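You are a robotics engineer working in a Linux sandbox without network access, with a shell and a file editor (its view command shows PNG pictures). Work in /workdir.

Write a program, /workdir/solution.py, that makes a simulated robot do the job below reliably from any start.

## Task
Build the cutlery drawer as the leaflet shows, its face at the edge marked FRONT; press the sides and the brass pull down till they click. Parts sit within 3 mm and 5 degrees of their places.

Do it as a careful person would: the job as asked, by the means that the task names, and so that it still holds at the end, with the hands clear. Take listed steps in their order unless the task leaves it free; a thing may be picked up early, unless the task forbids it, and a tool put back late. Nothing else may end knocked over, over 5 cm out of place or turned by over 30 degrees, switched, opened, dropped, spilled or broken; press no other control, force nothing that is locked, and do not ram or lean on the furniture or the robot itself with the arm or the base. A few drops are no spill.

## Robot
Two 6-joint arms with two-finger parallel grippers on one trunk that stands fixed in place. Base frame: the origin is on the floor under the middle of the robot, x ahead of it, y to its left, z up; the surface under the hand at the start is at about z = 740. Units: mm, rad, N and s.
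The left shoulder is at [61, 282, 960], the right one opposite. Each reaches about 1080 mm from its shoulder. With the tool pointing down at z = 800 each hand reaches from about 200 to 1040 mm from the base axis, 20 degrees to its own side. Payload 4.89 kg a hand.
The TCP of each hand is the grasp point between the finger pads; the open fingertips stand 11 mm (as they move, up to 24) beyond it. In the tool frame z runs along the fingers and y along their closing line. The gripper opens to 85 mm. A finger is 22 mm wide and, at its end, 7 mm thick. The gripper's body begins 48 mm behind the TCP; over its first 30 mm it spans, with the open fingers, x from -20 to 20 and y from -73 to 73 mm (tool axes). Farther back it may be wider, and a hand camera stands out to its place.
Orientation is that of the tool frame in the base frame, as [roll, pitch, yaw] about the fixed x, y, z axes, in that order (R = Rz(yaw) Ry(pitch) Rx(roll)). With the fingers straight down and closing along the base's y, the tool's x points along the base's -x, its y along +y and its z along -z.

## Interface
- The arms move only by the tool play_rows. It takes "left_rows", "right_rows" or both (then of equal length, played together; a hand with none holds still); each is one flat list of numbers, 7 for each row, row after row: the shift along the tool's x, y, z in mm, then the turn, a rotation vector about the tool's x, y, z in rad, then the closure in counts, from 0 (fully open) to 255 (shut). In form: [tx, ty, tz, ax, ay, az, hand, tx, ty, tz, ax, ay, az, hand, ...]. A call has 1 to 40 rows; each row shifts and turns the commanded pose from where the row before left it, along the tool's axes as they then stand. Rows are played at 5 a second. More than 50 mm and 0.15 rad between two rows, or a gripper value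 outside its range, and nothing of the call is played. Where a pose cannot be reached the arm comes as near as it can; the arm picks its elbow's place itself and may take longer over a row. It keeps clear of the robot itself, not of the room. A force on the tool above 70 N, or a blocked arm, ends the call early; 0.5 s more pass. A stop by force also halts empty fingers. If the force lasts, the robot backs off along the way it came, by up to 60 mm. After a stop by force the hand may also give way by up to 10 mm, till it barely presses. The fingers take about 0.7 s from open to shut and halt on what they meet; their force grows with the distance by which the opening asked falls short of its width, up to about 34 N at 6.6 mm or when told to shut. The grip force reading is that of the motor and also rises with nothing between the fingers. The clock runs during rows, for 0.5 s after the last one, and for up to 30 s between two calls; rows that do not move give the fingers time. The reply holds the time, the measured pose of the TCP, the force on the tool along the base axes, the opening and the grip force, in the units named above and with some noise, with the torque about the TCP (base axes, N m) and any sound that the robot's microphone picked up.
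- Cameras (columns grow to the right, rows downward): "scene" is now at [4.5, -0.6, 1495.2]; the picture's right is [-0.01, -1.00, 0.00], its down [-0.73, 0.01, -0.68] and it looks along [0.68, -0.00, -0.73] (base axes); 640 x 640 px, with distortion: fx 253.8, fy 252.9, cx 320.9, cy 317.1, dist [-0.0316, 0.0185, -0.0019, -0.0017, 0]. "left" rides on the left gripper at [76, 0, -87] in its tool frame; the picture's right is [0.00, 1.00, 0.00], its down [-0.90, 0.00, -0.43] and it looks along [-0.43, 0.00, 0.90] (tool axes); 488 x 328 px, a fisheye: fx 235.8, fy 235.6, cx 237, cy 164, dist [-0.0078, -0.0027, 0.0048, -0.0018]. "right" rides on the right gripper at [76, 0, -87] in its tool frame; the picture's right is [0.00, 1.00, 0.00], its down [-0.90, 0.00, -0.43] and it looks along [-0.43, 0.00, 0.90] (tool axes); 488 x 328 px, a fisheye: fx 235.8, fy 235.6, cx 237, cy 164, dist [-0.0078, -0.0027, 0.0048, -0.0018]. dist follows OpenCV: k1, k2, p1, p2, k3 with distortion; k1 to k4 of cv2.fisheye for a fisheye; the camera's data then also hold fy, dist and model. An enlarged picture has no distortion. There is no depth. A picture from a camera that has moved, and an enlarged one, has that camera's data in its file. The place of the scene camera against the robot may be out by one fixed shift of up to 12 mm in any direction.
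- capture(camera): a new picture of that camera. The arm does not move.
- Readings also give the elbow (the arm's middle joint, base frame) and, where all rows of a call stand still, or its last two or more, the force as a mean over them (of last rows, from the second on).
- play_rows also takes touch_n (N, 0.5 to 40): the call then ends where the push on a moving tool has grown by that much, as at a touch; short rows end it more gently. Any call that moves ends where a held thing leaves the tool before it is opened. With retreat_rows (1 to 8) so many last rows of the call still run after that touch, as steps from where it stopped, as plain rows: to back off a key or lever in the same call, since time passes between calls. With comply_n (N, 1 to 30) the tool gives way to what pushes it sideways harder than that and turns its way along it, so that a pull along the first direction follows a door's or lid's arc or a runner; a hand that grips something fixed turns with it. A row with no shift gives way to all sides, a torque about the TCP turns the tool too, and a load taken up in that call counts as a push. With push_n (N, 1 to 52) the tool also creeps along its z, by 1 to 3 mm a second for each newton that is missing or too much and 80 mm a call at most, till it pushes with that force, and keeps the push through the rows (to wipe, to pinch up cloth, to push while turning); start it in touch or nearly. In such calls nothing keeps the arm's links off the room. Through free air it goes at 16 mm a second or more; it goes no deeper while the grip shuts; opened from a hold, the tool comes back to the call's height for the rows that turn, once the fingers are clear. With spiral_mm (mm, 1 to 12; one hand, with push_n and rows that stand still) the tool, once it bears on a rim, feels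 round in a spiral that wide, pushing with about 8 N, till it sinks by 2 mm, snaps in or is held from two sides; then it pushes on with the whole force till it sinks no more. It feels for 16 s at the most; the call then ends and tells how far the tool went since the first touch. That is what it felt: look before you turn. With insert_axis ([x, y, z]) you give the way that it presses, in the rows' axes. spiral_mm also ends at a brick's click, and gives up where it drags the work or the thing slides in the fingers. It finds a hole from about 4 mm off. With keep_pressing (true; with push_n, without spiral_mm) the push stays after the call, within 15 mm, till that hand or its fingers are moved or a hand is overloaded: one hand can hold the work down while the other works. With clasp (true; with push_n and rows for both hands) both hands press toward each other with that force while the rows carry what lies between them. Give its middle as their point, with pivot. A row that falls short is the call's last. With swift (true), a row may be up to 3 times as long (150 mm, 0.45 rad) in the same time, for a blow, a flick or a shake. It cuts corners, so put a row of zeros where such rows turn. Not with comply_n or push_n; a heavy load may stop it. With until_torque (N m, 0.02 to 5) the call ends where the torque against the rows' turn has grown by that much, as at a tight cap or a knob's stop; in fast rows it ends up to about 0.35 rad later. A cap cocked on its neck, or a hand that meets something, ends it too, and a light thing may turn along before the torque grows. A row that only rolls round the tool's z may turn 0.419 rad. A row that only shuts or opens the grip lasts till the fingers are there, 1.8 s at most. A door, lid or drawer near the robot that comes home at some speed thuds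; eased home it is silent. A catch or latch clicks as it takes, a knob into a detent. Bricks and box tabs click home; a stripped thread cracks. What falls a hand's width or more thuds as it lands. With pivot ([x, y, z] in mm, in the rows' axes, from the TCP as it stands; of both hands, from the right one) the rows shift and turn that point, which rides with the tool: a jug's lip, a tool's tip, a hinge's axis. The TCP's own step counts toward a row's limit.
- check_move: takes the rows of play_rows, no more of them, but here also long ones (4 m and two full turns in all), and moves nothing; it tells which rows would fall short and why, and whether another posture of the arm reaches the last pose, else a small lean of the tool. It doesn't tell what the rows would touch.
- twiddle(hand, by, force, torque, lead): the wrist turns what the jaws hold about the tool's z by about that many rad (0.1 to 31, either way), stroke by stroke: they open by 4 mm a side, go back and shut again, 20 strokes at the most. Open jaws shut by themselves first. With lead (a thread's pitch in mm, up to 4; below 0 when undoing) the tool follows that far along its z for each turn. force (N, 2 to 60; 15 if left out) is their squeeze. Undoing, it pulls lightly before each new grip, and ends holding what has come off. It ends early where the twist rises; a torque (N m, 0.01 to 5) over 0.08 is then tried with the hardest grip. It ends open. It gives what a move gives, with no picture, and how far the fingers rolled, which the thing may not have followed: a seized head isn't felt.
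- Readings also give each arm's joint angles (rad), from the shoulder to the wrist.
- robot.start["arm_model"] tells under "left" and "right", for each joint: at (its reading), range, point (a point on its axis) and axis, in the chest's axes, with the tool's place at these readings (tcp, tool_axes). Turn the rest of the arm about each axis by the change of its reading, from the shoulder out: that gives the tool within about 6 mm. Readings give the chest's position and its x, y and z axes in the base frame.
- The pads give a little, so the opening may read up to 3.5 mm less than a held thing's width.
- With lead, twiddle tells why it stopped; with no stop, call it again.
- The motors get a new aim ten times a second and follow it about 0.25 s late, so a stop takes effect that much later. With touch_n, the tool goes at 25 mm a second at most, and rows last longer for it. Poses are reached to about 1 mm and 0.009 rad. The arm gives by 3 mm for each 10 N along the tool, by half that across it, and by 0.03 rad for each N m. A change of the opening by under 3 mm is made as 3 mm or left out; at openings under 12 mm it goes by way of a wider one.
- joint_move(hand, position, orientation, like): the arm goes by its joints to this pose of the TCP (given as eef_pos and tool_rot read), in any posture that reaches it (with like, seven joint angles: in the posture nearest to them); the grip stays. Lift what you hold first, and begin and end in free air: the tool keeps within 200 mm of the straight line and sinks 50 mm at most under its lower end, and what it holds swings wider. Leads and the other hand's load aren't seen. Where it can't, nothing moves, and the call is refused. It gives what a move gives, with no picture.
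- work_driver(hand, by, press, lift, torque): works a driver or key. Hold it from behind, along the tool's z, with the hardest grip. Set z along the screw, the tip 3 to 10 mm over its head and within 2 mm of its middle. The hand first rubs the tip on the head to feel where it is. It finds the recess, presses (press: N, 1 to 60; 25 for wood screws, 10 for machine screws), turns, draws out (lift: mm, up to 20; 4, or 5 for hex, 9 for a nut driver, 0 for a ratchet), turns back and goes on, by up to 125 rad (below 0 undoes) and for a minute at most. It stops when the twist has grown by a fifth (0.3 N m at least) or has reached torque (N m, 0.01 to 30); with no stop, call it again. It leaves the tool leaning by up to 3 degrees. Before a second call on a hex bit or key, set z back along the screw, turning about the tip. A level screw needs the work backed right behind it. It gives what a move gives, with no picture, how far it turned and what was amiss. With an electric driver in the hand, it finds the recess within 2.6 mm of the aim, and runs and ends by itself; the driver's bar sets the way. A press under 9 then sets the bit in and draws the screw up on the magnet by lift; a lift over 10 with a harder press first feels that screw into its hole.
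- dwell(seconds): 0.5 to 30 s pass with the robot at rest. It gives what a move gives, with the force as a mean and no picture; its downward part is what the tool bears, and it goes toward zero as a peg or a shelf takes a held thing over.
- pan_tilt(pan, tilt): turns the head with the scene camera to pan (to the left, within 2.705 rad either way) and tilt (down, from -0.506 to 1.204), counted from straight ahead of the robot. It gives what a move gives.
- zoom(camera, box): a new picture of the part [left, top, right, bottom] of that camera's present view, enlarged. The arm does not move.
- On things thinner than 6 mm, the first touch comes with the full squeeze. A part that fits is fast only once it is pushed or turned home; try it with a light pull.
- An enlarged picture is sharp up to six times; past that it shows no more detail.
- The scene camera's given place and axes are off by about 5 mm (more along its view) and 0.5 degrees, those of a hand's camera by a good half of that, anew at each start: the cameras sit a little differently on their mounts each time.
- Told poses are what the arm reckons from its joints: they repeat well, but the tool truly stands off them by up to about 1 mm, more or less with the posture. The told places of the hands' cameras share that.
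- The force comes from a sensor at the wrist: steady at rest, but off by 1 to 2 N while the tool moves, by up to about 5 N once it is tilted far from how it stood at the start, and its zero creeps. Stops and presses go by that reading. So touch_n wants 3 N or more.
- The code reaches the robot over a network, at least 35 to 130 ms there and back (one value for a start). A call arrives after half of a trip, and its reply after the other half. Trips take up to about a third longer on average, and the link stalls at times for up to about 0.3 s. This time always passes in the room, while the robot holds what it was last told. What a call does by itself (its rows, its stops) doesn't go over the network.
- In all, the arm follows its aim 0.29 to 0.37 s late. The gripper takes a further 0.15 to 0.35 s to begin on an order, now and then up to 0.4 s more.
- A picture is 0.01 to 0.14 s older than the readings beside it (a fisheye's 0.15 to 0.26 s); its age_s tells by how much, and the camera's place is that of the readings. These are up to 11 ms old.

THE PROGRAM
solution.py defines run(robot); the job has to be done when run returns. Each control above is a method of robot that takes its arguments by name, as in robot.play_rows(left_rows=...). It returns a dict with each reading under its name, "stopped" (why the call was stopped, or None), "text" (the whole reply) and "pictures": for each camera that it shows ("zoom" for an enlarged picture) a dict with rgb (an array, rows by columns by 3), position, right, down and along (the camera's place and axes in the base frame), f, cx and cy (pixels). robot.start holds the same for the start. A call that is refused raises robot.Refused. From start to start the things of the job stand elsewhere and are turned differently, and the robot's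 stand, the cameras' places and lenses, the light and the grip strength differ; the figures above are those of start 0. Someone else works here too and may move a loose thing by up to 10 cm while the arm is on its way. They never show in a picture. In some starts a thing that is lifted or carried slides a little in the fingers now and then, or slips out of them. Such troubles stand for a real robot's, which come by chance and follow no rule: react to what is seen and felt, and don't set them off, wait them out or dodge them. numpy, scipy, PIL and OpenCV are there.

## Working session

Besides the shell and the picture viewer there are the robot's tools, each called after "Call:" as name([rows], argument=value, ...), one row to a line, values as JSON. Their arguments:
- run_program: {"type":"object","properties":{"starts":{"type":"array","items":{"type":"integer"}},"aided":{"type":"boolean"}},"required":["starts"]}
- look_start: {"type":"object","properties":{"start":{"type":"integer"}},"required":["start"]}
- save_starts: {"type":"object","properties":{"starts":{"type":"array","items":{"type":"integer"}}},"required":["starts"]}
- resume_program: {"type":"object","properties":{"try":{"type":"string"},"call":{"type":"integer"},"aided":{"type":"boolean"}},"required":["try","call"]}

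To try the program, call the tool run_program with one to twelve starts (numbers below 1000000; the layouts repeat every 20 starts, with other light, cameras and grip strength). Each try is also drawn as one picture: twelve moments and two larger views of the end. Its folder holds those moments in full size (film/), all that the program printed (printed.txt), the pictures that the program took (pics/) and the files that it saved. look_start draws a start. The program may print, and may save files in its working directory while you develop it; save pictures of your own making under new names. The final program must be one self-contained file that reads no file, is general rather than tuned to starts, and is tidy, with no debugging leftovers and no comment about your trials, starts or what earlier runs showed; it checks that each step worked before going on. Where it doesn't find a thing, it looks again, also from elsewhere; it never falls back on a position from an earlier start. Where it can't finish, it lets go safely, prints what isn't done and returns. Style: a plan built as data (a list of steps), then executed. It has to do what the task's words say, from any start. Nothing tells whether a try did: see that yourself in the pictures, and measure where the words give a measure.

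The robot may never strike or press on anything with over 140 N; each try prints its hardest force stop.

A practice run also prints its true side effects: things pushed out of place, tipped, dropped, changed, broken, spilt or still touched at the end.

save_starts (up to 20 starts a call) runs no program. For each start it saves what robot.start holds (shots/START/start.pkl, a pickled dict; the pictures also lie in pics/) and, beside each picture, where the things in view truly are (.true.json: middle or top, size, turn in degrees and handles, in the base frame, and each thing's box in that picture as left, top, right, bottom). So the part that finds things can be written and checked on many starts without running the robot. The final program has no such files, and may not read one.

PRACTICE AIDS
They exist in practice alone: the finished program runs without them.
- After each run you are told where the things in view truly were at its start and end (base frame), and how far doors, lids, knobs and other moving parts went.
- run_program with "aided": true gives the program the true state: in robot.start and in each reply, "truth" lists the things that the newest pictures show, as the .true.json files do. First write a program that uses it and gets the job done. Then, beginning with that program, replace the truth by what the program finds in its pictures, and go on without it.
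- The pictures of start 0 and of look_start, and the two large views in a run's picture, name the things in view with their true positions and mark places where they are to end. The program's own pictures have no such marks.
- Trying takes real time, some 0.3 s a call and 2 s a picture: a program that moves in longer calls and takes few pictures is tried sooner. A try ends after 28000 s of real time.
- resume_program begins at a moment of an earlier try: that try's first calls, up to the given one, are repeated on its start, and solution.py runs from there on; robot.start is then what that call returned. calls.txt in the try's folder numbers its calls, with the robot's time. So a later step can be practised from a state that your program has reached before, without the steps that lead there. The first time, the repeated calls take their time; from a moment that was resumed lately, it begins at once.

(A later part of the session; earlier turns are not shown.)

View /workdir/runs/034_start229/film.png

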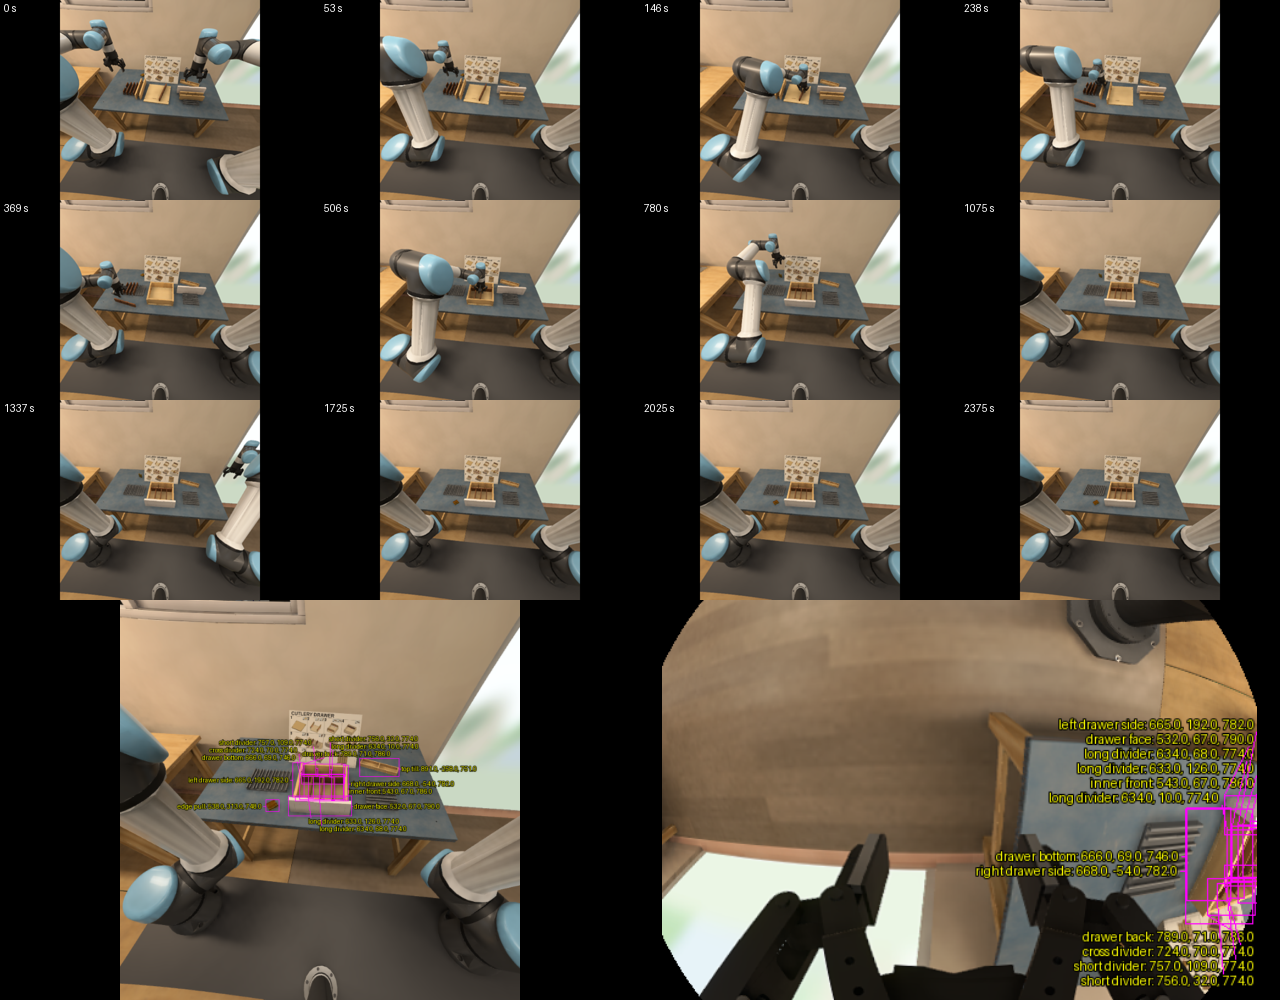

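```bash
cd /workdir && cat src/95_run.py src/90_plan.py src/75_cell.py
```

```text
# ---------------------------------------------------------------------------------------------
# Carrying out the plan
# ---------------------------------------------------------------------------------------------

ATTEMPTS = 12
TOLERANCE = 2.0


def park(cell, part, onward=None, site=None):
    """Set the part down clear of the drawer and of its way to a new site; returns whether there
    was a way to."""
    bottom = cell.world.bottom
    site = bottom.pose if site is None else site
    keep_clear = (swept(bottom.shape.boxes, bottom.pose, site).grown(-30)
                  + finished_drawer(ASSEMBLY).at(site))
    transfer = plan_parking(cell.arms, cell.world, part, keep_clear, onward)
    if transfer:
        pick(cell, transfer, part)
        set_down(cell, transfer.arm, transfer.goal)
    return transfer is not None


def pass_on(cell, part, goal):
    """Get the part from one hand into the other; returns whether there was a way to."""
    handover = plan_handover(cell.arms, cell.world, part, goal)
    if handover:
        hand_over(cell, part, *handover)
    return handover is not None


def draw_out(cell, part):
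    """Draw the part to where it is easier to take; returns whether there was a way to."""
    way = None if holder(cell.arms, part) else plan_drag(cell.arms, cell.world, part)
    if way is not None:
        before = part.pose[:3, 3]
        drag(cell, part, top_of(part), way, 8)
        part.lose()
        get_clear(cell)
        find(cell, part)
        followed = np.linalg.norm(part.pose[:3, 3] - before) > 25
        part.snags = () if followed else (*part.snags, unit(way))
    return way is not None


def prepare(cell):
    """Clear a site that the arms reach well, bring the bottom there and read its print."""
    world, bottom = cell.world, cell.world.bottom
    if world.drawer_doubted:
        look_at_drawer(cell)
    find_lost(cell)
    site = plan_site(cell.arms, world, ASSEMBLY)
    log('site', site[:2, 3] - bottom.pose[:2, 3])
    hindrances = in_the_way(world, site, ASSEMBLY) + [arm.load for arm in cell.arms if arm.load]
    for part in reversed(dict.fromkeys(hindrances)):
        cell.part = part
        if not park(cell, part, site=site):
            draw_out(cell, part)
            raise Setback(f"the {part.name} is in the way")
    way, cell.part = site[:3, 3] - bottom.pose[:3, 3], None
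    if np.linalg.norm(way) > 10:
        drag(cell, bottom, top_of(bottom) + 60 * unit(way), way, 20)
    pictures = look_at_drawer(cell)
    if not turn_to_front(world, pictures):
        raise Setback("the word FRONT isn't to be seen")
    room, planned_room = (room_to_build(world, pose, ASSEMBLY) for pose in (bottom.pose, site))
    if apart(bottom.shape, bottom.pose, site) > 35 or room < min(3, planned_room - 3):
        raise Setback("the bottom isn't at its site")


def fetch(cell, part, step):
    """Get the part into a hand that can seat it; returns the transfer that is left to do."""
    world = cell.world
    for _ in range(4):
        goal = world.bottom.pose @ step.seat
        transfer = plan_transfer(cell.arms, world, part, goal)
        if transfer:
            pick(cell, transfer, part)
            return transfer
        if not (park(cell, part, onward=goal) or pass_on(cell, part, goal)
                or draw_out(cell, part) or park(cell, part)):
            break
    if not holder(cell.arms, part):
        for doubted in [other for other in world.loose if other.boxes().gap(part.boxes()) < 25]:
            doubted.lose()
    raise Setback(f"no hand can take the {part.name} to its seat")


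def secure(cell, part, step):
    """Press the part home and make sure that it is; returns whether it is."""
    world = cell.world
    seat = inverse(world.bottom.pose) @ nearest_alike(
        part.shape, world.bottom.pose @ step.seat, part.pose)
    fast = click_home(cell, [part, *world.built])
    off = inspect(cell, part, seat)
    if part.shape.catches:
        return fast
    if np.hypot(*off[:2]) > TOLERANCE or np.abs(off[3:]).max() > 0.06:
        return False
    if abs(off[2]) < TOLERANCE:
        return True
    part.pose = upright(part.shape, part.pose)
    fingers = gripper_boxes(0).at(press(cell, part, (0, 0), GENTLE))
    return fingers.gap(part.shape.boxes.at(world.bottom.pose @ seat)) < TOLERANCE


def nearly_seated(cell, part, step):
    goal = cell.world.bottom.pose @ step.seat
    off = np.abs(difference(nearest_alike(part.shape, part.pose, goal), goal))
    limits = 4, 4, min(12, step.rims[-1] - 2), 0.1, 0.1, 0.05
    return not holder(cell.arms, part) and np.all(off < limits)


def build_in(cell, step):
    """Take a part to its seat, unless it is there, and see it home."""
    world = cell.world
    part = cell.part = world.next_part(step.part)
    if world.drawer_doubted:
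        look_at_drawer(cell)
    if cell.clicked:
        part.pose = world.bottom.pose @ step.seat
    if not holder(cell.arms, part):
        find_lost(cell)
    if part.pose is None:
        find(cell, part)
    if not (nearly_seated(cell, part, step) and secure(cell, part, step)):
        transfer = fetch(cell, part, step)
        log('transfer', transfer.arm.side, transfer.cost)
        insert(cell, transfer.arm, step, inverse(world.bottom.pose) @ transfer.goal)
        if not secure(cell, part, step):
            raise Setback(f"the {part.name} doesn't go home")
    part.seat, cell.part = step.seat, None
    world.set_drawer(world.bottom.pose)


def check_catches(cell):
    if not click_home(cell, cell.world.built):
        raise Setback("not all catches were heard to click")


def finish(cell):
    """Set down what is still held, and take the hands away."""
    for arm in cell.arms:
        if arm.load and not park(cell, arm.load):
            raise Setback(f"there is no place to leave the {arm.load.name}")
    get_clear(cell)
    for arm in cell.arms:
        cell.rest(arm)


def start_afresh(cell):
    """Set down what is held, take the hands away, and doubt the drawer and the part at issue."""
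    cell.world.drawer_doubted = True
    finish(cell)
    if cell.part and cell.part.pose is not None:
        cell.part.lose()


def persist(cell, action, *arguments):
    """Carry out an action, and after a setback try it again; afresh, if that setback has come
    before.  Returns the last setback if all attempts fail, else None."""
    troubles = []
    for _ in range(ATTEMPTS):
        try:
            if troubles:
                get_clear(cell)
                if troubles.count(troubles[-1]) % 2 == 0:
                    start_afresh(cell)
            action(cell, *arguments)
            return None
        except Setback as setback:
            log('SETBACK', setback)
            troubles.append(str(setback))
    return troubles[-1]


PLAN = [("finding the parts", survey), ("laying out the bottom", prepare),
        *((f"building in the {step.part}", build_in, step) for step in ASSEMBLY),
        ("making sure of the catches", check_catches)]


def run(robot):
    cell = Cell(robot, [step.part for step in ASSEMBLY])
    for index, (_, action, *arguments) in enumerate(PLAN):
        trouble = persist(cell, action, *arguments)
        if trouble:
            print(f"Given up: {trouble}. Not done: {', '.join(name for name, *_ in PLAN[index:])}.")
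            break
    trouble = persist(cell, finish)
    if trouble:
        print(f"The hands aren't clear: {trouble}.")
# ---------------------------------------------------------------------------------------------
# The leaflet's steps
# ---------------------------------------------------------------------------------------------

@dataclass(eq=False)
class Step:
    """A part and its seat.  The rims are the heights over the seat at which the part enters
    holes or grooves.  It starts down in front of its seat by the lead, to keep it off its
    neighbours.  Just over its seat it moves to and fro by the rub, to drop into a notch."""
    part: str
    seat: np.ndarray
    rims: tuple
    lead: float = 0.0
    rub: float = 0.0


ACROSS = np.pi / 2
ASSEMBLY = [
    Step("left side", seat("left side", -123, 0, yaw=ACROSS), (9,)),
    Step("right side", seat("right side", 123, 0, yaw=ACROSS), (9,)),
    Step("inner front", seat("inner front", 0, -123), (68,)),
    Step("back", seat("back", 0, 123), (68,)),
    Step("cross divider", seat("cross divider", 0, 58), (68,)),
    *(Step("long divider", seat("long divider", x, -32.5, yaw=ACROSS), (68, 45))
      for x in LONG_SLOTS),
    *(Step("short divider", seat("short divider", x, 90.5, yaw=ACROSS), (68, 45))
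      for x in SHORT_SLOTS),
    Step("face", seat("face", 0, -145.2, foot=3), (77, 20), lead=2.5),
    Step("pull", seat("pull", 0, -153.4, foot=82), (16,), rub=3.5),
    Step("till", seat("till", 0, 88, foot=57), (23,), lead=1.5),
]


# ---------------------------------------------------------------------------------------------
# The robot in its surroundings
# ---------------------------------------------------------------------------------------------

HAND_MOUNT = (1.8, 1.8, 4.5, 0.004, 0.004, 0.004)
SCENE_MOUNT = (10.0, 10.0, 12.0, 0.01, 0.01, 0.01)
HAND_DRIFT = (0.4, 0.5, 0.7, 0.002, 0.002, 0.0015)
SCENE_DRIFT = (1.5, 1.5, 2.0, 0.0005, 0.0005, 0.002)
REST_PLACE = np.array([420.0, 680.0, 1030.0])


def surroundings(place, radius):
    return place + radius * np.array([X, -X, Y, -Y])


class Cell:
    """The arms, the cameras, what is known of the table, and the part that is being dealt with."""

    def __init__(self, robot, names):
        self.link, self.world = Link(robot), World(names)
        self.arms = [Arm(self.link, side) for side in HANDS]
        self.mounts = {side: Estimate(np.eye(4), HAND_MOUNT) for side in HANDS}
        self.mounts["scene"] = Estimate(np.eye(4), SCENE_MOUNT)
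        self.first_pictures, self.part = {}, None
        self.overview = self.picture(robot.start["pictures"]["scene"], "scene")

    @property
    def clicked(self):
        """Whether a part that isn't counted as built in yet has clicked home."""
        return self.link.latched > sum(bool(part.shape.catches) for part in self.world.built)

    def other(self, arm):
        return self.arms[1 - self.arms.index(arm)]

    def picture(self, data, camera):
        arms = joined(arm.boxes(JOINT_CAPS) for arm in self.arms)
        picture = Picture(data, self.mounts[camera], arms, self.first_pictures.get(camera))
        self.first_pictures.setdefault(camera, picture)
        return picture

    def capture(self, arm):
        reply = self.link.call("capture", camera=arm.side)
        return self.picture(reply["pictures"][arm.side], arm.side)

    def zoom(self, camera, view, points):
        """An enlarged picture of the part of the camera's view that shows the points."""
        pixels = view.project(points)
        low, high = pixels.min(0), pixels.max(0)
        size = np.clip((high - low).max() + 6, view.size.max() / 7, view.size.min())
        corner = np.clip((low + high - size) / 2, 0, view.size - size)
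        box = [int(value) for value in (*corner, *(corner + size))]
        reply = self.link.call("zoom", camera=camera, box=box)
        return self.picture(reply["pictures"]["zoom"], camera)

    def from_afar(self, place, radius):
        """The scene camera's picture of what lies within the radius of a place."""
        return self.zoom("scene", self.overview, surroundings(place, radius))

    def close_ups(self, arm, part, from_afar=()):
        """The hand's picture of the part, enlarged too if that is small.  Where the scene camera's
        picture of some parts is added, both cameras get mounts that may be fitted to agree."""
        pictures = [self.capture(arm)]
        corners = part.shape.hull.at(part.pose).grown(12).corners()[0]
        if np.ptp(pictures[0].project(corners), axis=0).max() < 220:
            pictures.append(self.zoom(arm.side, pictures[0], corners))
        if from_afar:
            mount = Estimate(self.mounts[arm.side].pose, HAND_DRIFT)
            for picture in pictures:
                picture.mount = mount
            corners = joined(each.boxes() for each in from_afar).grown(15).corners()
            pictures.append(self.zoom("scene", self.overview, corners.reshape(-1, 3)))
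            pictures[-1].mount = Estimate(self.mounts["scene"].pose, SCENE_DRIFT)
        return pictures

    def route(self, arm, goal):
        obstacles = self.world.obstacles(without=[arm.load]) + self.other(arm).boxes()
        return plan_route(arm, goal, obstacles)

    def travel(self, arm, goal):
        """Move the arm, with its load, clear of all that is known."""
        route = self.route(arm, goal)
        if route is None:
            raise Setback(f"the {arm.side} hand has no clear way")
        arm.move(*route)

    def rest(self, arm):
        """Take the arm out of the way."""
        pose = look_down(REST_PLACE * (1, arm.sign, 1))
        if np.linalg.norm(arm.pose[:3, 3] - pose[:3, 3]) > 20:
            self.travel(arm, pose)

    def engage(self, arm):
        """Leave the table to this arm."""
        self.rest(self.other(arm))

    def view(self, arm, target, distance, turn=0.0):
        """A picture of the target by the arm's camera, or None if the arm can't get there."""
        pose = viewpoint(arm, target, distance, turn, self.world.obstacles(without=[arm.load]))
        if pose is None or self.other(arm).load:
            return None
        self.engage(arm)
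        route = self.route(arm, pose)
        if route is None:
            return None
        arm.move(*route)
        if not arm.load:
            arm.set_opening(FULL_OPENING)
        return self.capture(arm)

    def nearest(self, place):
        """The arms, first the one that is at work or else nearer to the place."""
        return sorted(self.arms, key=lambda arm: (not arm.load, np.linalg.norm(arm.base - place)))
```

```bash
cd /workdir && head -5 runs/034_start229/calls.txt | cut -c1-200; awk 'NR>=470' runs/034_start229/calls.txt | cut -c1-150 | awk '{print}' | grep -v "capture\|zoom" | head -150; ls runs/034_start229/pics | wc -l
```

```text
1 2.5 s play_rows
2 3.6 s play_rows
3 7.0 s play_rows
4 7.0 s zoom
5 7.2 s zoom
470 876.5 s play_rows
476 880.0 s play_rows
478 883.0 s play_rows
479 886.1 s play_rows
480 887.2 s play_rows
482 895.6 s play_rows
484 899.5 s play_rows
485 903.3 s play_rows
487 906.4 s play_rows
489 909.2 s play_rows
490 910.3 s play_rows
492 921.6 s play_rows
493 924.0 s play_rows
495 926.4 s play_rows
496 927.5 s play_rows
497 932.0 s play_rows
499 936.6 s play_rows
500 940.3 s play_rows
501 942.3 s play_rows
503 945.2 s play_rows
504 946.4 s play_rows
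505 950.0 s play_rows
506 952.0 s play_rows
507 953.1 s play_rows
509 963.9 s play_rows
513 980.7 s play_rows
517 1002.1 s play_rows
518 1003.2 s play_rows
519 1004.3 s play_rows
520 1010.2 s play_rows
524 1038.1 s play_rows
525 1041.7 s play_rows
526 1042.8 s play_rows
530 1075.2 s play_rows
531 1076.3 s play_rows
537 1079.8 s play_rows
538 1081.0 s play_rows
540 1084.0 s play_rows
541 1086.9 s play_rows
543 1094.9 s play_rows
545 1098.7 s play_rows
546 1102.5 s play_rows
548 1105.5 s play_rows
550 1108.3 s play_rows
552 1120.0 s play_rows
553 1122.3 s play_rows
555 1124.7 s play_rows
556 1129.2 s play_rows
557 1130.3 s play_rows
559 1135.0 s play_rows
560 1137.8 s play_rows
562 1140.7 s play_rows
563 1143.5 s play_rows
565 1155.2 s play_rows
566 1156.3 s play_rows
567 1160.1 s play_rows
568 1161.3 s play_rows
570 1164.4 s play_rows
574 1182.1 s play_rows
578 1203.0 s play_rows
579 1208.9 s play_rows
580 1210.0 s play_rows
584 1237.0 s play_rows
585 1238.2 s play_rows
586 1241.7 s play_rows
590 1269.5 s play_rows
596 1272.9 s play_rows
598 1275.9 s play_rows
599 1277.0 s play_rows
600 1280.1 s play_rows
601 1281.2 s play_rows
603 1289.3 s play_rows
605 1293.1 s play_rows
606 1294.2 s play_rows
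607 1297.9 s play_rows
608 1299.0 s play_rows
610 1302.1 s play_rows
612 1304.9 s play_rows
613 1306.0 s play_rows
615 1316.1 s play_rows
616 1317.2 s play_rows
617 1319.5 s play_rows
619 1321.9 s play_rows
620 1326.5 s play_rows
621 1327.6 s play_rows
623 1332.2 s play_rows
624 1333.3 s play_rows
625 1334.4 s play_rows
626 1337.2 s play_rows
628 1340.0 s play_rows
629 1342.7 s play_rows
631 1353.2 s play_rows
635 1368.4 s play_rows
636 1369.6 s play_rows
640 1390.6 s play_rows
641 1396.5 s play_rows
642 1397.6 s play_rows
646 1433.5 s play_rows
647 1434.7 s play_rows
648 1436.8 s play_rows
649 1440.7 s play_rows
650 1441.8 s play_rows
651 1443.7 s play_rows
652 1447.2 s play_rows
653 1448.5 s play_rows
654 1450.5 s play_rows
655 1451.6 s play_rows
656 1454.3 s play_rows
657 1456.0 s play_rows
661 1475.0 s play_rows
665 1499.2 s play_rows
666 1500.3 s play_rows
667 1506.2 s play_rows
671 1537.2 s play_rows
672 1541.7 s play_rows
673 1543.7 s play_rows
677 1575.2 s play_rows
678 1577.8 s play_rows
681 1579.8 s play_rows
684 1581.3 s play_rows
685 1583.2 s play_rows
686 1585.4 s play_rows
687 1586.9 s play_rows
688 1593.5 s play_rows
692 1596.3 s play_rows
693 1602.4 s play_rows
694 1603.3 s play_rows
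695 1604.2 s play_rows
696 1628.4 s play_rows
700 1630.8 s play_rows
701 1631.8 s play_rows
702 1632.7 s play_rows
703 1636.6 s play_rows
704 1637.7 s play_rows
708 1640.2 s play_rows
709 1641.8 s play_rows
710 1643.1 s play_rows
711 1644.5 s play_rows
712 1646.4 s play_rows
713 1647.7 s play_rows
714 1650.6 s play_rows
715 1651.7 s play_rows
716 1658.2 s play_rows
717 1661.9 s play_rows
718 1663.0 s play_rows
719 1664.8 s play_rows
721 1667.3 s play_rows
725 1694.0 s play_rows
729 1724.8 s play_rows
730 1730.1 s play_rows
656
```

```bash
cd /workdir && cat src/50_arm.py src/70_planning.py
```

```text
# ---------------------------------------------------------------------------------------------
# The arms
# ---------------------------------------------------------------------------------------------

FULL_OPENING = 85.0
POINT_DOWN = np.diag([-1.0, 1.0, -1.0, 1.0])
CAMERA_MOUNT = shift(76, 0, -87) @ spin(Y, -0.445)
TURN_LIMIT = 3.02
LINK_WIDTHS = np.array([120.0, 115.0, 95.0, 90.0, 90.0, 85.0])
JOINT_CAPS = np.array([60.0, 57.0, 47.0, 45.0, 45.0, 0.0])


def tip_reach(opening):
    """How far the fingertips stand beyond the TCP."""
    return 24.0 - 57.0 * (1 - np.sqrt(1 - ((opening / 2 - 6.5) / 57.0) ** 2))


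@lru_cache(maxsize=None)
def gripper_boxes(opening):
    """The gripper with its camera, in the tool frame; the first four boxes are the fingers."""
    pad, tip = opening / 2, tip_reach(opening)
    knuckle = 57 + 5 * opening / FULL_OPENING, -63 - 24 * opening / FULL_OPENING
    layers = [(11, pad, pad + 7.5, tip - 38, tip),
              (11, pad + 3, pad + 13, tip - 38, tip - 10),
              (14, pad, pad + 21, tip - 45, tip - 38),
              (14, pad, pad + 31.5, tip - 57, tip - 45),
              (19, 7 + pad / 4, pad + 20, -60, tip - 50),
              (20, 0, knuckle[0] + 7, -95, -56)]
    spans = [(-x, x, side * y0, side * y1, z0, z1)
             for x, y0, y1, z0, z1 in layers for side in (-1, 1)]
    couplers = Boxes.bars([(0, side * (pad + 25.5), tip - 51) for side in (-1, 1)],
                          [(0, side * knuckle[0], knuckle[1]) for side in (-1, 1)], 13, 22)
    body = Boxes.spans(*spans, (-19, 19, -36, 36, -62, -51), (-30, 30, -42, 42, -88, -64),
                       (-40, 40, -44, 44, -200, -88), (-58, -30, -18, 18, -126, -79))
    camera = Boxes.spans((-13, 13, -16, 16, -30, -1), (-48, -13, -7, 7, -24, -11))
    return body + couplers + camera.at(CAMERA_MOUNT)


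def look_down(place, yaw=0.0):
    return shift(*place) @ spin(Z, yaw) @ POINT_DOWN


@dataclass
class Posture:
    """How an arm stands: its reach to spare, its last joint's angle and its links' ends."""
    spare: float
    turn: float
    links: np.ndarray

    @property
    def feasible(self):
        return self.spare > -2 and abs(self.turn) < TURN_LIMIT

    @property
    def easy(self):
        """Whether there is room left for corrections."""
        return self.spare > 4 and abs(self.turn) < TURN_LIMIT - 0.05

    @property
    def strain(self):
        return max(0, 30 - self.spare) / 25 + 10 * max(0, abs(self.turn) - TURN_LIMIT + 0.2)

    def boxes(self, overhangs=0.0):
        """The links, each longer at both ends by its overhang."""
        more = unit(np.diff(self.links, axis=0)) * np.reshape(overhangs, (-1, 1))
        return Boxes.bars(self.links[:-1] - more, self.links[1:] + more, LINK_WIDTHS, LINK_WIDTHS,
                          X + 0.3 * Y)


class Arm:
    """One arm: its kinematics, its moves and its load, whose pose in the tool frame is the hold."""

    def __init__(self, link, side):
        self.link, self.side = link, side
        self.sign = 1.0 if side == "left" else -1.0
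        model = link.readings["arm_model"][side]
        points, across = np.array(model["point"]), unit(np.array(model["axis"][1]))
        in_plane = points - np.outer((points - points[0]) @ across, across)
        tool_z = np.array(model["tool_axes"])[2]
        wrist_axis = np.array(model["axis"][5])
        wrist = points[5] + wrist_axis * ((points[6] - points[5]) @ wrist_axis)
        self.base = np.array(link.readings["chest position"]) + points[0]
        self.upper = np.linalg.norm(in_plane[3] - in_plane[1])
        self.fore = np.linalg.norm(in_plane[4] - in_plane[3])
        self.offset = (wrist - points[0]) @ across
        self.wrist_length = abs((wrist - points[4]) @ wrist_axis)
        self.tool_length = abs((model["tcp"] - wrist) @ tool_z)
        self.aim, self.closure = self.pose, 0
        self.load, self.hold, self.grasp = None, None, None

    @property
    def pose(self):
        pose = shift(*self.link.readings[f"{self.side}_eef_pos"])
        angles = self.link.readings[f"{self.side}_tool_rot"]
        pose[:3, :3] = Rotation.from_euler("xyz", angles).as_matrix()
        return pose

    @property
    def opening(self):
        return self.link.readings[f"{self.side}_gripper_width"]

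    @property
    def force(self):
        return np.array(self.link.readings[f"{self.side}_force"])

    def boxes(self, overhangs=0.0):
        gripper = gripper_boxes(round(self.opening)).at(self.pose)
        return gripper + self.posture(self.pose).boxes(overhangs)

    def moving(self):
        """The boxes of the gripper and its load, in the tool frame."""
        gripper = gripper_boxes(round(self.opening))
        return gripper + self.load.shape.boxes.at(self.hold) if self.load else gripper

    def posture(self, pose):
        """The elbow-up posture that gives this pose."""
        wrist = pose[:3, 3] - self.tool_length * pose[:3, 2] - self.base
        radius = max(np.hypot(*wrist[:2]), 200.0)
        azimuth = np.arctan2(wrist[1], wrist[0]) - np.arcsin(self.offset / radius)
        ahead = np.array([np.cos(azimuth), np.sin(azimuth), 0.0])
        across = np.array([-ahead[1], ahead[0], 0.0])
        tool_ahead, tool_up = pose[:3, 2] @ ahead, pose[2, 2]
        bend = np.hypot(tool_ahead, tool_up)
        wrist_axis = (tool_ahead * Z - tool_up * ahead) / max(bend, 1e-6)
        end = wrist - self.wrist_length * wrist_axis - self.offset * across
        span = np.linalg.norm(end)
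        spare = min(self.upper + self.fore - 4 - span, span - 260, 400 * (bend - 0.45))
        cosine = (span ** 2 + self.upper ** 2 - self.fore ** 2) / (2 * span * self.upper)
        rise = np.arctan2(end[2], end @ ahead) + np.arccos(np.clip(cosine, -1, 1))
        elbow = self.upper * (np.cos(rise) * ahead + np.sin(rise) * Z)
        inside = self.offset * across
        links = self.base + np.array([inside, elbow + inside, elbow, end, end + inside, wrist,
                                      wrist + 140 * pose[:3, 2]])
        turn = np.arctan2(wrist_axis @ pose[:3, 1], -wrist_axis @ pose[:3, 0])
        return Posture(spare, turn, links)

    def way(self, start, goal, step=45.0, turn_step=0.13):
        """Poses on the straight way to the goal; the wrist turns round the side it has room on."""
        axis = np.cross(start[:3, 2], goal[:3, 2])
        swing = unit(axis) * np.arctan2(np.linalg.norm(axis), start[:3, 2] @ goal[:3, 2])
        twist = heading(inverse(make_pose(turn=swing) @ start) @ goal)
        by_joint = self.posture(goal).turn - self.posture(start).turn
        twist += 2 * np.pi * round((by_joint - twist) / (2 * np.pi))
        travel = goal[:3, 3] - start[:3, 3]
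        count = int(max(1, np.ceil(np.linalg.norm(travel) / step),
                        np.ceil(np.hypot(twist, np.linalg.norm(swing)) / turn_step)))
        return [moved_to(make_pose(turn=swing * t) @ start @ spin(Z, twist * t),
                         start[:3, 3] + travel * t) for t in np.arange(1, count + 1) / count]

    def rows(self, poses):
        """The rows that lead through the poses, with the aim that each one leaves."""
        rows, aims, aim = [], [], self.aim
        for pose in poses:
            step = difference(pose, aim)
            step = np.r_[step[:3].round(1), step[3:].round(4)]
            aim = aim @ make_pose(step[:3], step[3:])
            rows.append([*map(float, step), self.closure])
            aims.append(aim)
        return rows, aims

    def play(self, poses, **options):
        """Move through the poses; returns why the move was stopped, or None."""
        for first in range(0, len(poses), 40):
            rows, aims = self.rows(poses[first:first + 40])
            reply = self.link.call("play_rows", **{f"{self.side}_rows": sum(rows, [])}, **options)
            self.aim = self.pose if reply["stopped"] or "push_n" in options else aims[-1]
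            if self.load:
                self.follow_load(reply["stopped"] or "")
            if reply["stopped"]:
                return reply["stopped"]
        return None

    def follow_load(self, stop):
        self.load.pose = self.pose @ self.hold
        if "left the tool" in stop or self.opening < self.grasp.width - 4.5:
            part, self.load = self.load, None
            part.lose()
            raise Setback(f"the {part.name} slipped out of the {self.side} hand")

    def move(self, *goals, step=45.0):
        """Go through free air, on straight ways through the goals, and come to rest at the last."""
        poses = [self.aim]
        for goal in goals:
            poses += self.way(poses[-1], goal, step)
        for _ in range(3):
            stopped = self.play(poses[1:] + poses[-1:])
            if stopped:
                raise Setback(f"the {self.side} hand was stopped: {stopped}")
            astray = np.abs(difference(self.pose, goals[-1]))
            if astray[:3].max() < 1.0 and astray[3:].max() < 0.009:
                return
            self.aim = self.pose
            poses = [self.aim, *self.way(self.aim, goals[-1])]
        if astray[:3].max() > 6:
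            raise Setback(f"the {self.side} hand fell short of its goal")

    def touch(self, goal, force):
        """Go slowly toward the goal; returns whether something was met on the way."""
        return self.play(self.way(self.aim, goal, 4.0), touch_n=force) is not None

    def set_opening(self, opening):
        closure = int(round(255 * (1 - np.clip(opening / FULL_OPENING, 0, 1))))
        if closure != self.closure:
            self.closure = closure
            self.play([self.aim])


class Link:
    """The line to the robot; it keeps the newest readings, and counts the catches that hold."""

    def __init__(self, robot):
        self.robot = robot
        self.readings = dict(robot.start)
        self.latched, self.popped = 0, False

    def call(self, control, **arguments):
        try:
            reply = getattr(self.robot, control)(**arguments)
        except self.robot.Refused as refusal:
            raise Setback(f"{control} was refused: {refusal}") from refusal
        self.readings.update(reply)
        heard = reply["text"].partition("heard:")[2].partition("\n")[0]
        self.latched += heard.count("snap") + heard.count("click") - heard.count("pop")
        self.popped |= "pop" in heard
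        return reply


# ---------------------------------------------------------------------------------------------
# Planning of grasps, ways and places
# ---------------------------------------------------------------------------------------------

WIDEST_GRASP = 70.0
GRASP_DEPTHS = (32.0, 24.0, 17.0, 13.5)
GRASP_TILTS = (0.0, -0.17, 0.17, -0.35, 0.35, -0.52, 0.52, -0.7, 0.7)
GRASP_OFFSETS = (0.0, -20.0, 20.0, -40.0, 40.0, -70.0, 70.0)
LEAST_SLOPE, GOOD_SLOPE = 0.3, 0.7
TRAVEL_MARGIN = 20.0


@dataclass
class Grasp:
    """The tool's pose in the part's frame, the width held and the opening to come with."""
    tool: np.ndarray
    width: float
    opening: int
    cost: float


@lru_cache(maxsize=None)
def grasps(name, axis, sign):
    """The grasps that come at the shape along one of its axes, the firmest first."""
    shape, found = SHAPES[name], []
    inward = sign * np.eye(3)[axis]
    for centre, half in zip(shape.holds.centres, shape.holds.halves):
        deepest = 2 * half[axis] - 2
        depths = sorted({min(depth, deepest) for depth in GRASP_DEPTHS})
        for closing, flip in itertools.product({0, 1, 2} - {axis}, (1, -1)):
            width, across = 2 * half[closing], flip * np.eye(3)[closing]
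            along = np.cross(across, inward)
            frame = np.eye(4)
            frame[:3] = np.column_stack([along, across, inward, centre - half[axis] * inward])
            for depth, tilt, offset in itertools.product(depths, GRASP_TILTS, GRASP_OFFSETS):
                if width > WIDEST_GRASP or abs(offset) > max(abs(half @ along) - 25, 0):
                    continue
                tip = shift(offset + depth / 2 * np.tan(tilt), 0, depth - 11 * abs(np.sin(tilt)))
                tool = frame @ tip @ spin(Y, tilt) @ shift(z=-tip_reach(width))
                cost = (6 * abs(tilt) + abs(offset + centre @ along) / 14
                        + abs(centre @ across) / 20 + (depths[-1] - depth) / 7)
                found.append(Grasp(tool, width, int(width + (18 if width > 15 else 14)), cost))
                found.append(Grasp(tool, width, int(width + 8), cost + 1.5))
    return sorted(found, key=lambda grasp: grasp.cost)


def grasps_from_above(part):
    """The grasps along those of the part's axes that slope enough, the firmest first."""
    found = (grasps(part.name, axis, -np.sign(slope))
             for axis, slope in enumerate(part.pose[2, :3]) if abs(slope) > LEAST_SLOPE)
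    return sorted(sum(found, []), key=lambda grasp: grasp.cost)


def raised(pose, height):
    return shift(z=height) @ pose


def clearance(boxes, obstacles):
    return min(boxes.gap(obstacles), boxes.lowest() - TABLE)


def free_height(boxes, obstacles, margin):
    """How far the boxes have to rise to be clear of the obstacles."""
    return next((height for height in np.arange(margin, 200.0, 2.0)
                 if boxes.at(shift(z=height)).gap(obstacles) >= margin), 200.0)


def holder(arms, part):
    return next((arm for arm in arms if arm.load is part), None)


class Spot:
    """A pose at which a part is to be taken or let go, with the obstacles there."""

    def __init__(self, shape, pose, obstacles):
        self.pose, self.own, self.obstacles = pose, shape.boxes.at(pose), obstacles
        self.lift = free_height(self.own, obstacles, 6.0) + 12
        self.least_slope = GOOD_SLOPE if np.abs(pose[2, :3]).max() > 0.97 else LEAST_SLOPE

    def cost(self, arm, grasp):
        """What it costs the arm to use this grasp here; infinite if it can't."""
        tool, strain = self.pose @ grasp.tool, 0.0
        slope = -tool[2, 2]
        for pose in (tool, raised(tool, self.lift), tool @ shift(z=-60)):
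            posture = arm.posture(pose)
            strain = max(strain, posture.strain)
            if slope < self.least_slope or not posture.easy:
                return np.inf
        gripper, links = gripper_boxes(grasp.opening), arm.posture(tool).boxes().grown(12)
        fingers = (gripper + gripper_boxes(round(grasp.width))).at(tool)
        if gripper.at(tool).gap(self.own) < 1 or (fingers + links).lowest() < TABLE + 1:
            return np.inf
        hand = joined(gripper.at(tool @ shift(z=-back)) for back in (0, 20, 45))
        room = (hand + links).gap(self.obstacles, 6.0)
        if room < 1.2:
            return np.inf
        return strain + max(0, 6 - room) / 2 + 25 * max(0, GOOD_SLOPE - slope)


@dataclass
class Transfer:
    """Which arm holds a part, how, and the pose at which it takes it or lets go of it."""
    arm: Arm
    grasp: Grasp
    goal: np.ndarray
    cost: float


def ways_to_hold(arms, obstacles, part):
    """The ways to take the part where it is, the firmest first; or the way it is held."""
< truncated lines 338-366 >
... + 0.15 * abs(turns[1] - turns[0])
            if cost < best.cost:
                best = Transfer(arm, grasp, spot.pose, cost)
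    return best if best.arm else None


def varied(holds, count):
    """The best of the holds, but only one for each place and slant of a hand."""
    chosen = {}
    for hold in sorted(holds, key=lambda hold: hold.cost):
        tool = hold.grasp.tool
        mark = *np.rint(tool[:3, :3].ravel() * 2), *np.rint(tool[:3, 3] @ tool[:3, :2] / 15)
        chosen.setdefault((hold.arm.side, *mark), hold)
    return list(chosen.values())[:count]


def plan_meeting(world, part, giver, taker):
    """A pose of the part above the table at which both hands can hold it; None if there is none."""
    tools = giver.grasp.tool, taker.grasp.tool
    across = unit(carry(tools[1], -240 * Z) - carry(tools[0], -240 * Z))
    down = tools[0][:3, 2] + tools[1][:3, 2] - 0.1 * tools[0][:3, 0]
    ahead = unit(np.cross(down, across))
    frame = np.eye(4)
    frame[:3, :3] = np.column_stack([ahead, across, np.cross(ahead, across)])
    facing = spin(Z, np.pi * (giver.arm.sign > 0)) @ inverse(frame)
    obstacles = world.obstacles(without=[part])
    leans = sorted(itertools.product((0, -0.4, 0.4), (0, -0.4, 0.4), (0, -0.4, 0.4, -0.8, 0.8)),
                   key=np.linalg.norm)
    for height, lean, ahead in itertools.product((140, 190, 250), leans, (170, 90)):
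        pose = make_pose((world.table[0, 0] + ahead, 0, TABLE + height), lean) @ facing
        sides = []
        for hold in (giver, taker):
            poses = [pose @ hold.grasp.tool @ shift(z=-back) for back in (0, 110)]
            postures = [hold.arm.posture(tool) for tool in poses]
            if all(posture.easy and posture.strain < 0.5 for posture in postures):
                sides.append((joined(gripper_boxes(hold.grasp.opening).at(tool) for tool in poses),
                              joined(posture.boxes() for posture in postures)))
        if len(sides) == 2 and sides[0][1].gap(sides[1][1]) > 30 and clearance(
                joined([*sides[0], *sides[1], part.shape.boxes.at(pose)]), obstacles) > 30:
            return pose
    return None


def plan_handover(arms, world, part, goal):
    """How one hand takes the part, where it passes it on, and how the other seats it; or None."""
    obstacles = world.obstacles(without=[part])
    pairs = itertools.product(varied(ways_to_hold(arms, obstacles, part), 60),
                              varied(ways_to_seat(arms, obstacles, part.name, goal), 60))
    tried = 0
    for giver, taker in sorted(pairs, key=lambda pair: pair[0].cost + pair[1].cost):
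        hands = (joined(gripper_boxes(hold.grasp.opening).at(hold.grasp.tool @ shift(z=-back))
                        for back in (0, 25, 50)) for hold in (giver, taker))
        if giver.arm is not taker.arm and tried < 30 and Boxes.gap(*hands, 13.0) > 12:
            meeting, tried = plan_meeting(world, part, giver, taker), tried + 1
            if meeting is not None:
                return giver, meeting, taker
    return None


def finished_drawer(steps):
    return SHAPES["bottom"].boxes + joined(SHAPES[step.part].boxes.at(step.seat) for step in steps)


def reach_to_spare(arm, name, pose, lift):
    """The arm's spare reach with the tool pointing down at the part's top, lifted."""
    return arm.posture(look_down(pose[:3, 3] + (SHAPES[name].half[2] + lift) * Z)).spare


def swept(boxes, start, goal):
    """The boxes at several points of a straight push from the start to the goal."""
    return joined(boxes.at(moved_to(start, place))
                  for place in np.linspace(start[:3, 3], goal[:3, 3], 5))


def in_the_way(world, site, steps):
    """The loose parts that would hinder the bottom's way to the site or the work there."""
    path = swept(world.bottom.shape.boxes, world.bottom.pose, site)
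    drawer = finished_drawer(steps).at(site)
    return [part for part in world.loose if not world.racked(part)
            and (part.boxes().gap(path) < 12 or part.boxes().gap(drawer, 80) < 50)]


def room_to_build(world, site, steps):
    """How far the finished drawer would stay from the racks and the leaflet."""
    return finished_drawer(steps).at(site).gap(world.obstacles(without=world.parts))


def rehearse(arms, world, site, steps):
    """The cost of all transfers with the bottom at the site."""
    world, total = world.imagined(), 0.0
    for part in in_the_way(world, site, steps):
        part.pose = None
    world.set_drawer(site)
    for step in steps:
        part, goal = world.next_part(step.part), site @ step.seat
        if not any(ways_to_seat(arms, world.obstacles(without=[part]), part.name, goal)):
            total += 100
        elif part.pose is not None:
            transfer = plan_transfer(arms, world, part, goal)
            total += min(transfer.cost if transfer else np.inf, 20 if world.racked(part) else 8)
        part.pose, part.seat = goal, step.seat
    return total


def plan_site(arms, world, steps):
    """Where on the table the arms can best build the drawer."""
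    start, finished, bottom = world.bottom.pose, finished_drawer(steps), world.bottom.shape.boxes
    movable = [part for part in world.loose if not world.racked(part)]
    fixed = world.obstacles(without=[world.bottom, *movable])
    room = min(bottom.at(start).gap(fixed) - 2, 10)
    fetchers = {part.name: [arm for arm in arms if reach_to_spare(arm, part.name, part.pose, 0) > 0]
                for part in world.loose if part not in movable}
    options = []
    for dx, dy in itertools.product(range(48, -300, -12), range(-120, 121, 20)):
        site = shift(dx, dy) @ start
        overhang = world.table[0, 0] - bottom.at(site).corners()[..., 0].min()
        if (dx or dy) and (overhang > 15 or swept(bottom, start, site).gap(fixed) < room):
            continue
        spares = np.array([max(reach_to_spare(arm, step.part, site @ step.seat, 70)
                               for arm in fetchers.get(step.part) or arms) for step in steps])
        cost = (np.sum(np.maximum(25 - spares, 0) ** 2) / 600 + max(0, overhang + 75) ** 2 / 1300
                + max(0, 40 - finished.at(site).gap(fixed)) / 8 + np.hypot(dx, dy) / 100
                + max(0, 16 - room_to_build(world, site, steps))
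                + 2 * bool(dx or dy) + 3 * len(in_the_way(world, site, steps)))
        options.append((cost, site))
    options.sort(key=lambda option: option[0])
    best, least = start, np.inf
    for cost, site in options[:40:2]:
        if cost > options[0][0] + (least - 20) / 4 + 1:
            break
        total = cost + rehearse(arms, world, site, steps)
        if total < least:
            best, least = site, total
    return best


def plan_parking(arms, world, part, keep_clear, onward=None):
    """A transfer that sets the part down, as it stands, at a free spot; if an onward goal is
    given, at one from which it can be taken there."""
    obstacles = world.obstacles(without=[part])
    holds = varied(ways_to_hold(arms, obstacles, part), 40)
    holds.sort(key=lambda hold: hold.grasp.cost)
    arm = holder(arms, part)
    rest = moved_to(squared(POINT_DOWN @ arm.hold if arm else part.pose), (0, 0, 0))
    rest = spin(Z, heading(part.pose) - heading(rest)) @ rest
    rest = raised(rest, TABLE - part.shape.boxes.at(rest).lowest())
    topples = part.shape.hull.at(rest).lowest() > TABLE + 1
    seatings = holds if onward is None else list(ways_to_seat(arms, obstacles, part.name, onward))
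    if not holds or not seatings or (topples and onward is not None):
        return None
    bases = [np.array([arm.base[:2] for arm in {way.arm for way in ways}])
             for ways in (holds, seatings)]
    spots = []
    for x, y in itertools.product(range(440, 960, 25), range(-700, 701, 35)):
        remoteness = max(np.linalg.norm(group - (x, y), axis=1).min() for group in bases)
        cost = np.linalg.norm(part.pose[:2, 3] - (x, y)) + 2 * max(0, remoteness - 750)
        if remoteness < 950:
            spots += [(cost + 30 * abs(turn), x, y, turn) for turn in np.arange(-3, 5) * np.pi / 4]

    def leads_on(pose):
        holds_there = ways_to_hold(arms, obstacles, Part(part.name, pose))
        return plan_transfer(arms, world, part, onward, holds_there) is not None

    taken = obstacles + keep_clear
    for margin in (65.0, 40.0, 25.0):
        poses = (shift(x, y) @ spin(Z, turn) @ rest for _, x, y, turn in sorted(spots))
        free = (pose for pose in poses for boxes in [part.shape.hull.at(pose)]
                if world.on_table(boxes, 25) and boxes.gap(taken, margin) == margin)
        for pose in itertools.islice(free, 0, 180, 3):
            transfer = plan_transfer(arms, world, part, pose, holds)
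            if transfer and (onward is None or leads_on(transfer.goal)):
                return transfer
    return None


def toward_base(arm, place):
    return unit((arm.base - place) * (1, 1, 0))


def leaning_out(arm, place, lean, turn, aside=0.0):
    """The tool at a place, pointing down but for leans away from the arm's base and aside."""
    outward = -toward_base(arm, place)
    tool = look_down((0, 0, 0), np.arctan2(outward[1], outward[0]) + turn)
    return moved_to(make_pose(turn=lean * np.cross(outward, Z) + aside * outward) @ tool, place)


def viewpoint(arm, target, distance, turn, obstacles):
    """A pose of the tool, well above the table, from which its camera looks at the target."""
    moving = arm.moving() if arm.load else gripper_boxes(FULL_OPENING)
    for lean in np.arange(0, 0.85, 0.05):
        pose = leaning_out(arm, target, lean, turn)
        pose = moved_to(pose, 2 * target - carry(pose @ CAMERA_MOUNT, distance * Z))
        pose = raised(pose, max(0, TABLE + 138 - moving.at(pose).lowest()))
        if arm.posture(pose).easy and moving.at(pose).gap(obstacles) > 25:
            return pose
    return None


def plan_fingertip(arms, places, obstacles):
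    """An arm and a pose that sets its shut fingertips on the first of the places, with room to
    carry them on to the others; None if there is none."""
    options = []
    for arm, lean, aside, turn in itertools.product(
            arms, np.arange(7) / 10, (0, -0.3, 0.3), np.arange(-4, 5) / 2):
        pose = leaning_out(arm, places[0], lean, turn, aside) @ shift(z=-tip_reach(0))
        poses = [shift(*(place - places[0])) @ pose for place in places]
        postures = [arm.posture(raised(pose, height)) for pose in poses for height in (-15, 30)]
        if all(posture.easy for posture in postures):
            hand = joined(gripper_boxes(0).at(raised(pose, 8)) for pose in poses)
            room = (hand + postures[0].boxes().grown(8)).gap(obstacles, 6.0)
            cost = (8 * np.hypot(lean, aside) + max(posture.strain for posture in postures) - room
                    + 0.1 * abs(postures[0].turn - arm.posture(arm.pose).turn)
                    + np.linalg.norm(arm.pose[:3, 3] - places[0]) / 400)
            options += [(cost, arm, pose)] if room > 0 else []
    return min(options, key=lambda option: option[0])[1:] if options else None


def top_of(part):
    """The point of the part's upper face that lies over its middle."""
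    above = part.pose[:3, 3] + 500 * Z
    return above - part.shape.hull.at(part.pose).depths(above, -Z[None]) * Z


def plan_drag(arms, world, part):
    """A shift over the table that brings a part to where it is easier to take; or None.  It
    should brush little and go along the part's length, and not the way the part has snagged."""
    obstacles, half, options = world.obstacles(without=[part]), part.shape.half, []
    points = carry(part.pose, np.mgrid[-1:1:21j, -1:1:5j, -1:1:5j].reshape(3, -1).T * half)
    core = part.shape.hull.grown(-half / 2)

    def brushing(way):
        return np.mean([obstacles.grown(margin).contain(points + way) for margin in (-3, 3, 12)])

    def cost_at(pose):
        holds = ways_to_hold(arms, obstacles.grown(8), Part(part.name, pose))
        return min((hold.cost for hold in itertools.islice(holds, 8)), default=np.inf)

    for angle, length in itertools.product(np.arange(12) * np.pi / 6, (50, 90, 140)):
        way = length * spin(Z, heading(part.pose) + angle)[:3, 0]
        goal = shift(*way) @ part.pose
        brushed = [brushing(share * way) for share in np.linspace(0, 1, 8)]
        if (world.on_table(core.at(goal), 45) and max(brushed) < brushed[0] + 0.02
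                and all(unit(way) @ snag < 0.8 for snag in part.snags)):
            effort = length * (0.01 + 0.2 * np.mean(brushed)) + 20 * brushed[0] * abs(np.sin(angle))
            options.append((cost_at(goal) + effort, way))
    top, present = top_of(part), cost_at(part.pose)
    options.sort(key=lambda option: option[0])
    return next((way for cost, way in options if cost < present
                 and plan_fingertip(arms, np.linspace(top, top + way, 6), obstacles)), None)


def within_reach(arm, pose):
    """The pose, drawn toward the arm's base till the arm reaches it."""
    for distance in range(0, 400, 10):
        nearer = shift(*(distance * toward_base(arm, pose[:3, 3]))) @ pose
        if arm.posture(nearer).spare > 8:
            return nearer
    return pose


def plan_route(arm, goal, obstacles):
    """Poses to go through to the goal, low but clear of the obstacles; None if there are none."""
    start, moving = arm.aim, arm.moving()
    ends = [(end[:3, 3], max(clearance(moving.at(end), obstacles), 0)) for end in (start, goal)]

    def free(pose):
        posture = arm.posture(pose)
        wanted = min(gap - 1 + max(0, np.linalg.norm(pose[:3, 3] - place) - 60) / 4
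                     for place, gap in ends)
        return (posture.feasible and posture.boxes().gap(obstacles) > 10
                and clearance(moving.at(pose), obstacles) >= min(wanted, TRAVEL_MARGIN))

    def passable(corners):
        ways = (arm.way(first, second, 25.0, 0.12) for first, second in zip(corners, corners[1:]))
        return all(free(pose) for way in ways for pose in way)

    def routes():
        yield [goal]
        heights = np.arange(min(start[2, 3], goal[2, 3]), 1150, 12.0)
        overheads = [[within_reach(arm, raised(end, max(0, height - end[2, 3])))
                      for end in (start, goal)] for height in heights]
        for first, last in overheads:
            way = arm.way(first, last)
            middle = way[len(way) // 2]
            yield [first, last, goal]
            yield [first, shift(*(100 * toward_base(arm, middle[:3, 3]))) @ middle, last, goal]
        random = np.random.default_rng(0)
        for first, last in random.choice(overheads + [[start, goal]], 150):
            turned, moved = random.choice([first, *arm.way(first, last)], 2)
            detour = moved_to(turned, moved[:3, 3] + random.uniform((-200, -200, 0), 200))
            yield [first, detour, last, goal]

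    return next((corners for corners in routes() if passable([start, *corners])), None)
```

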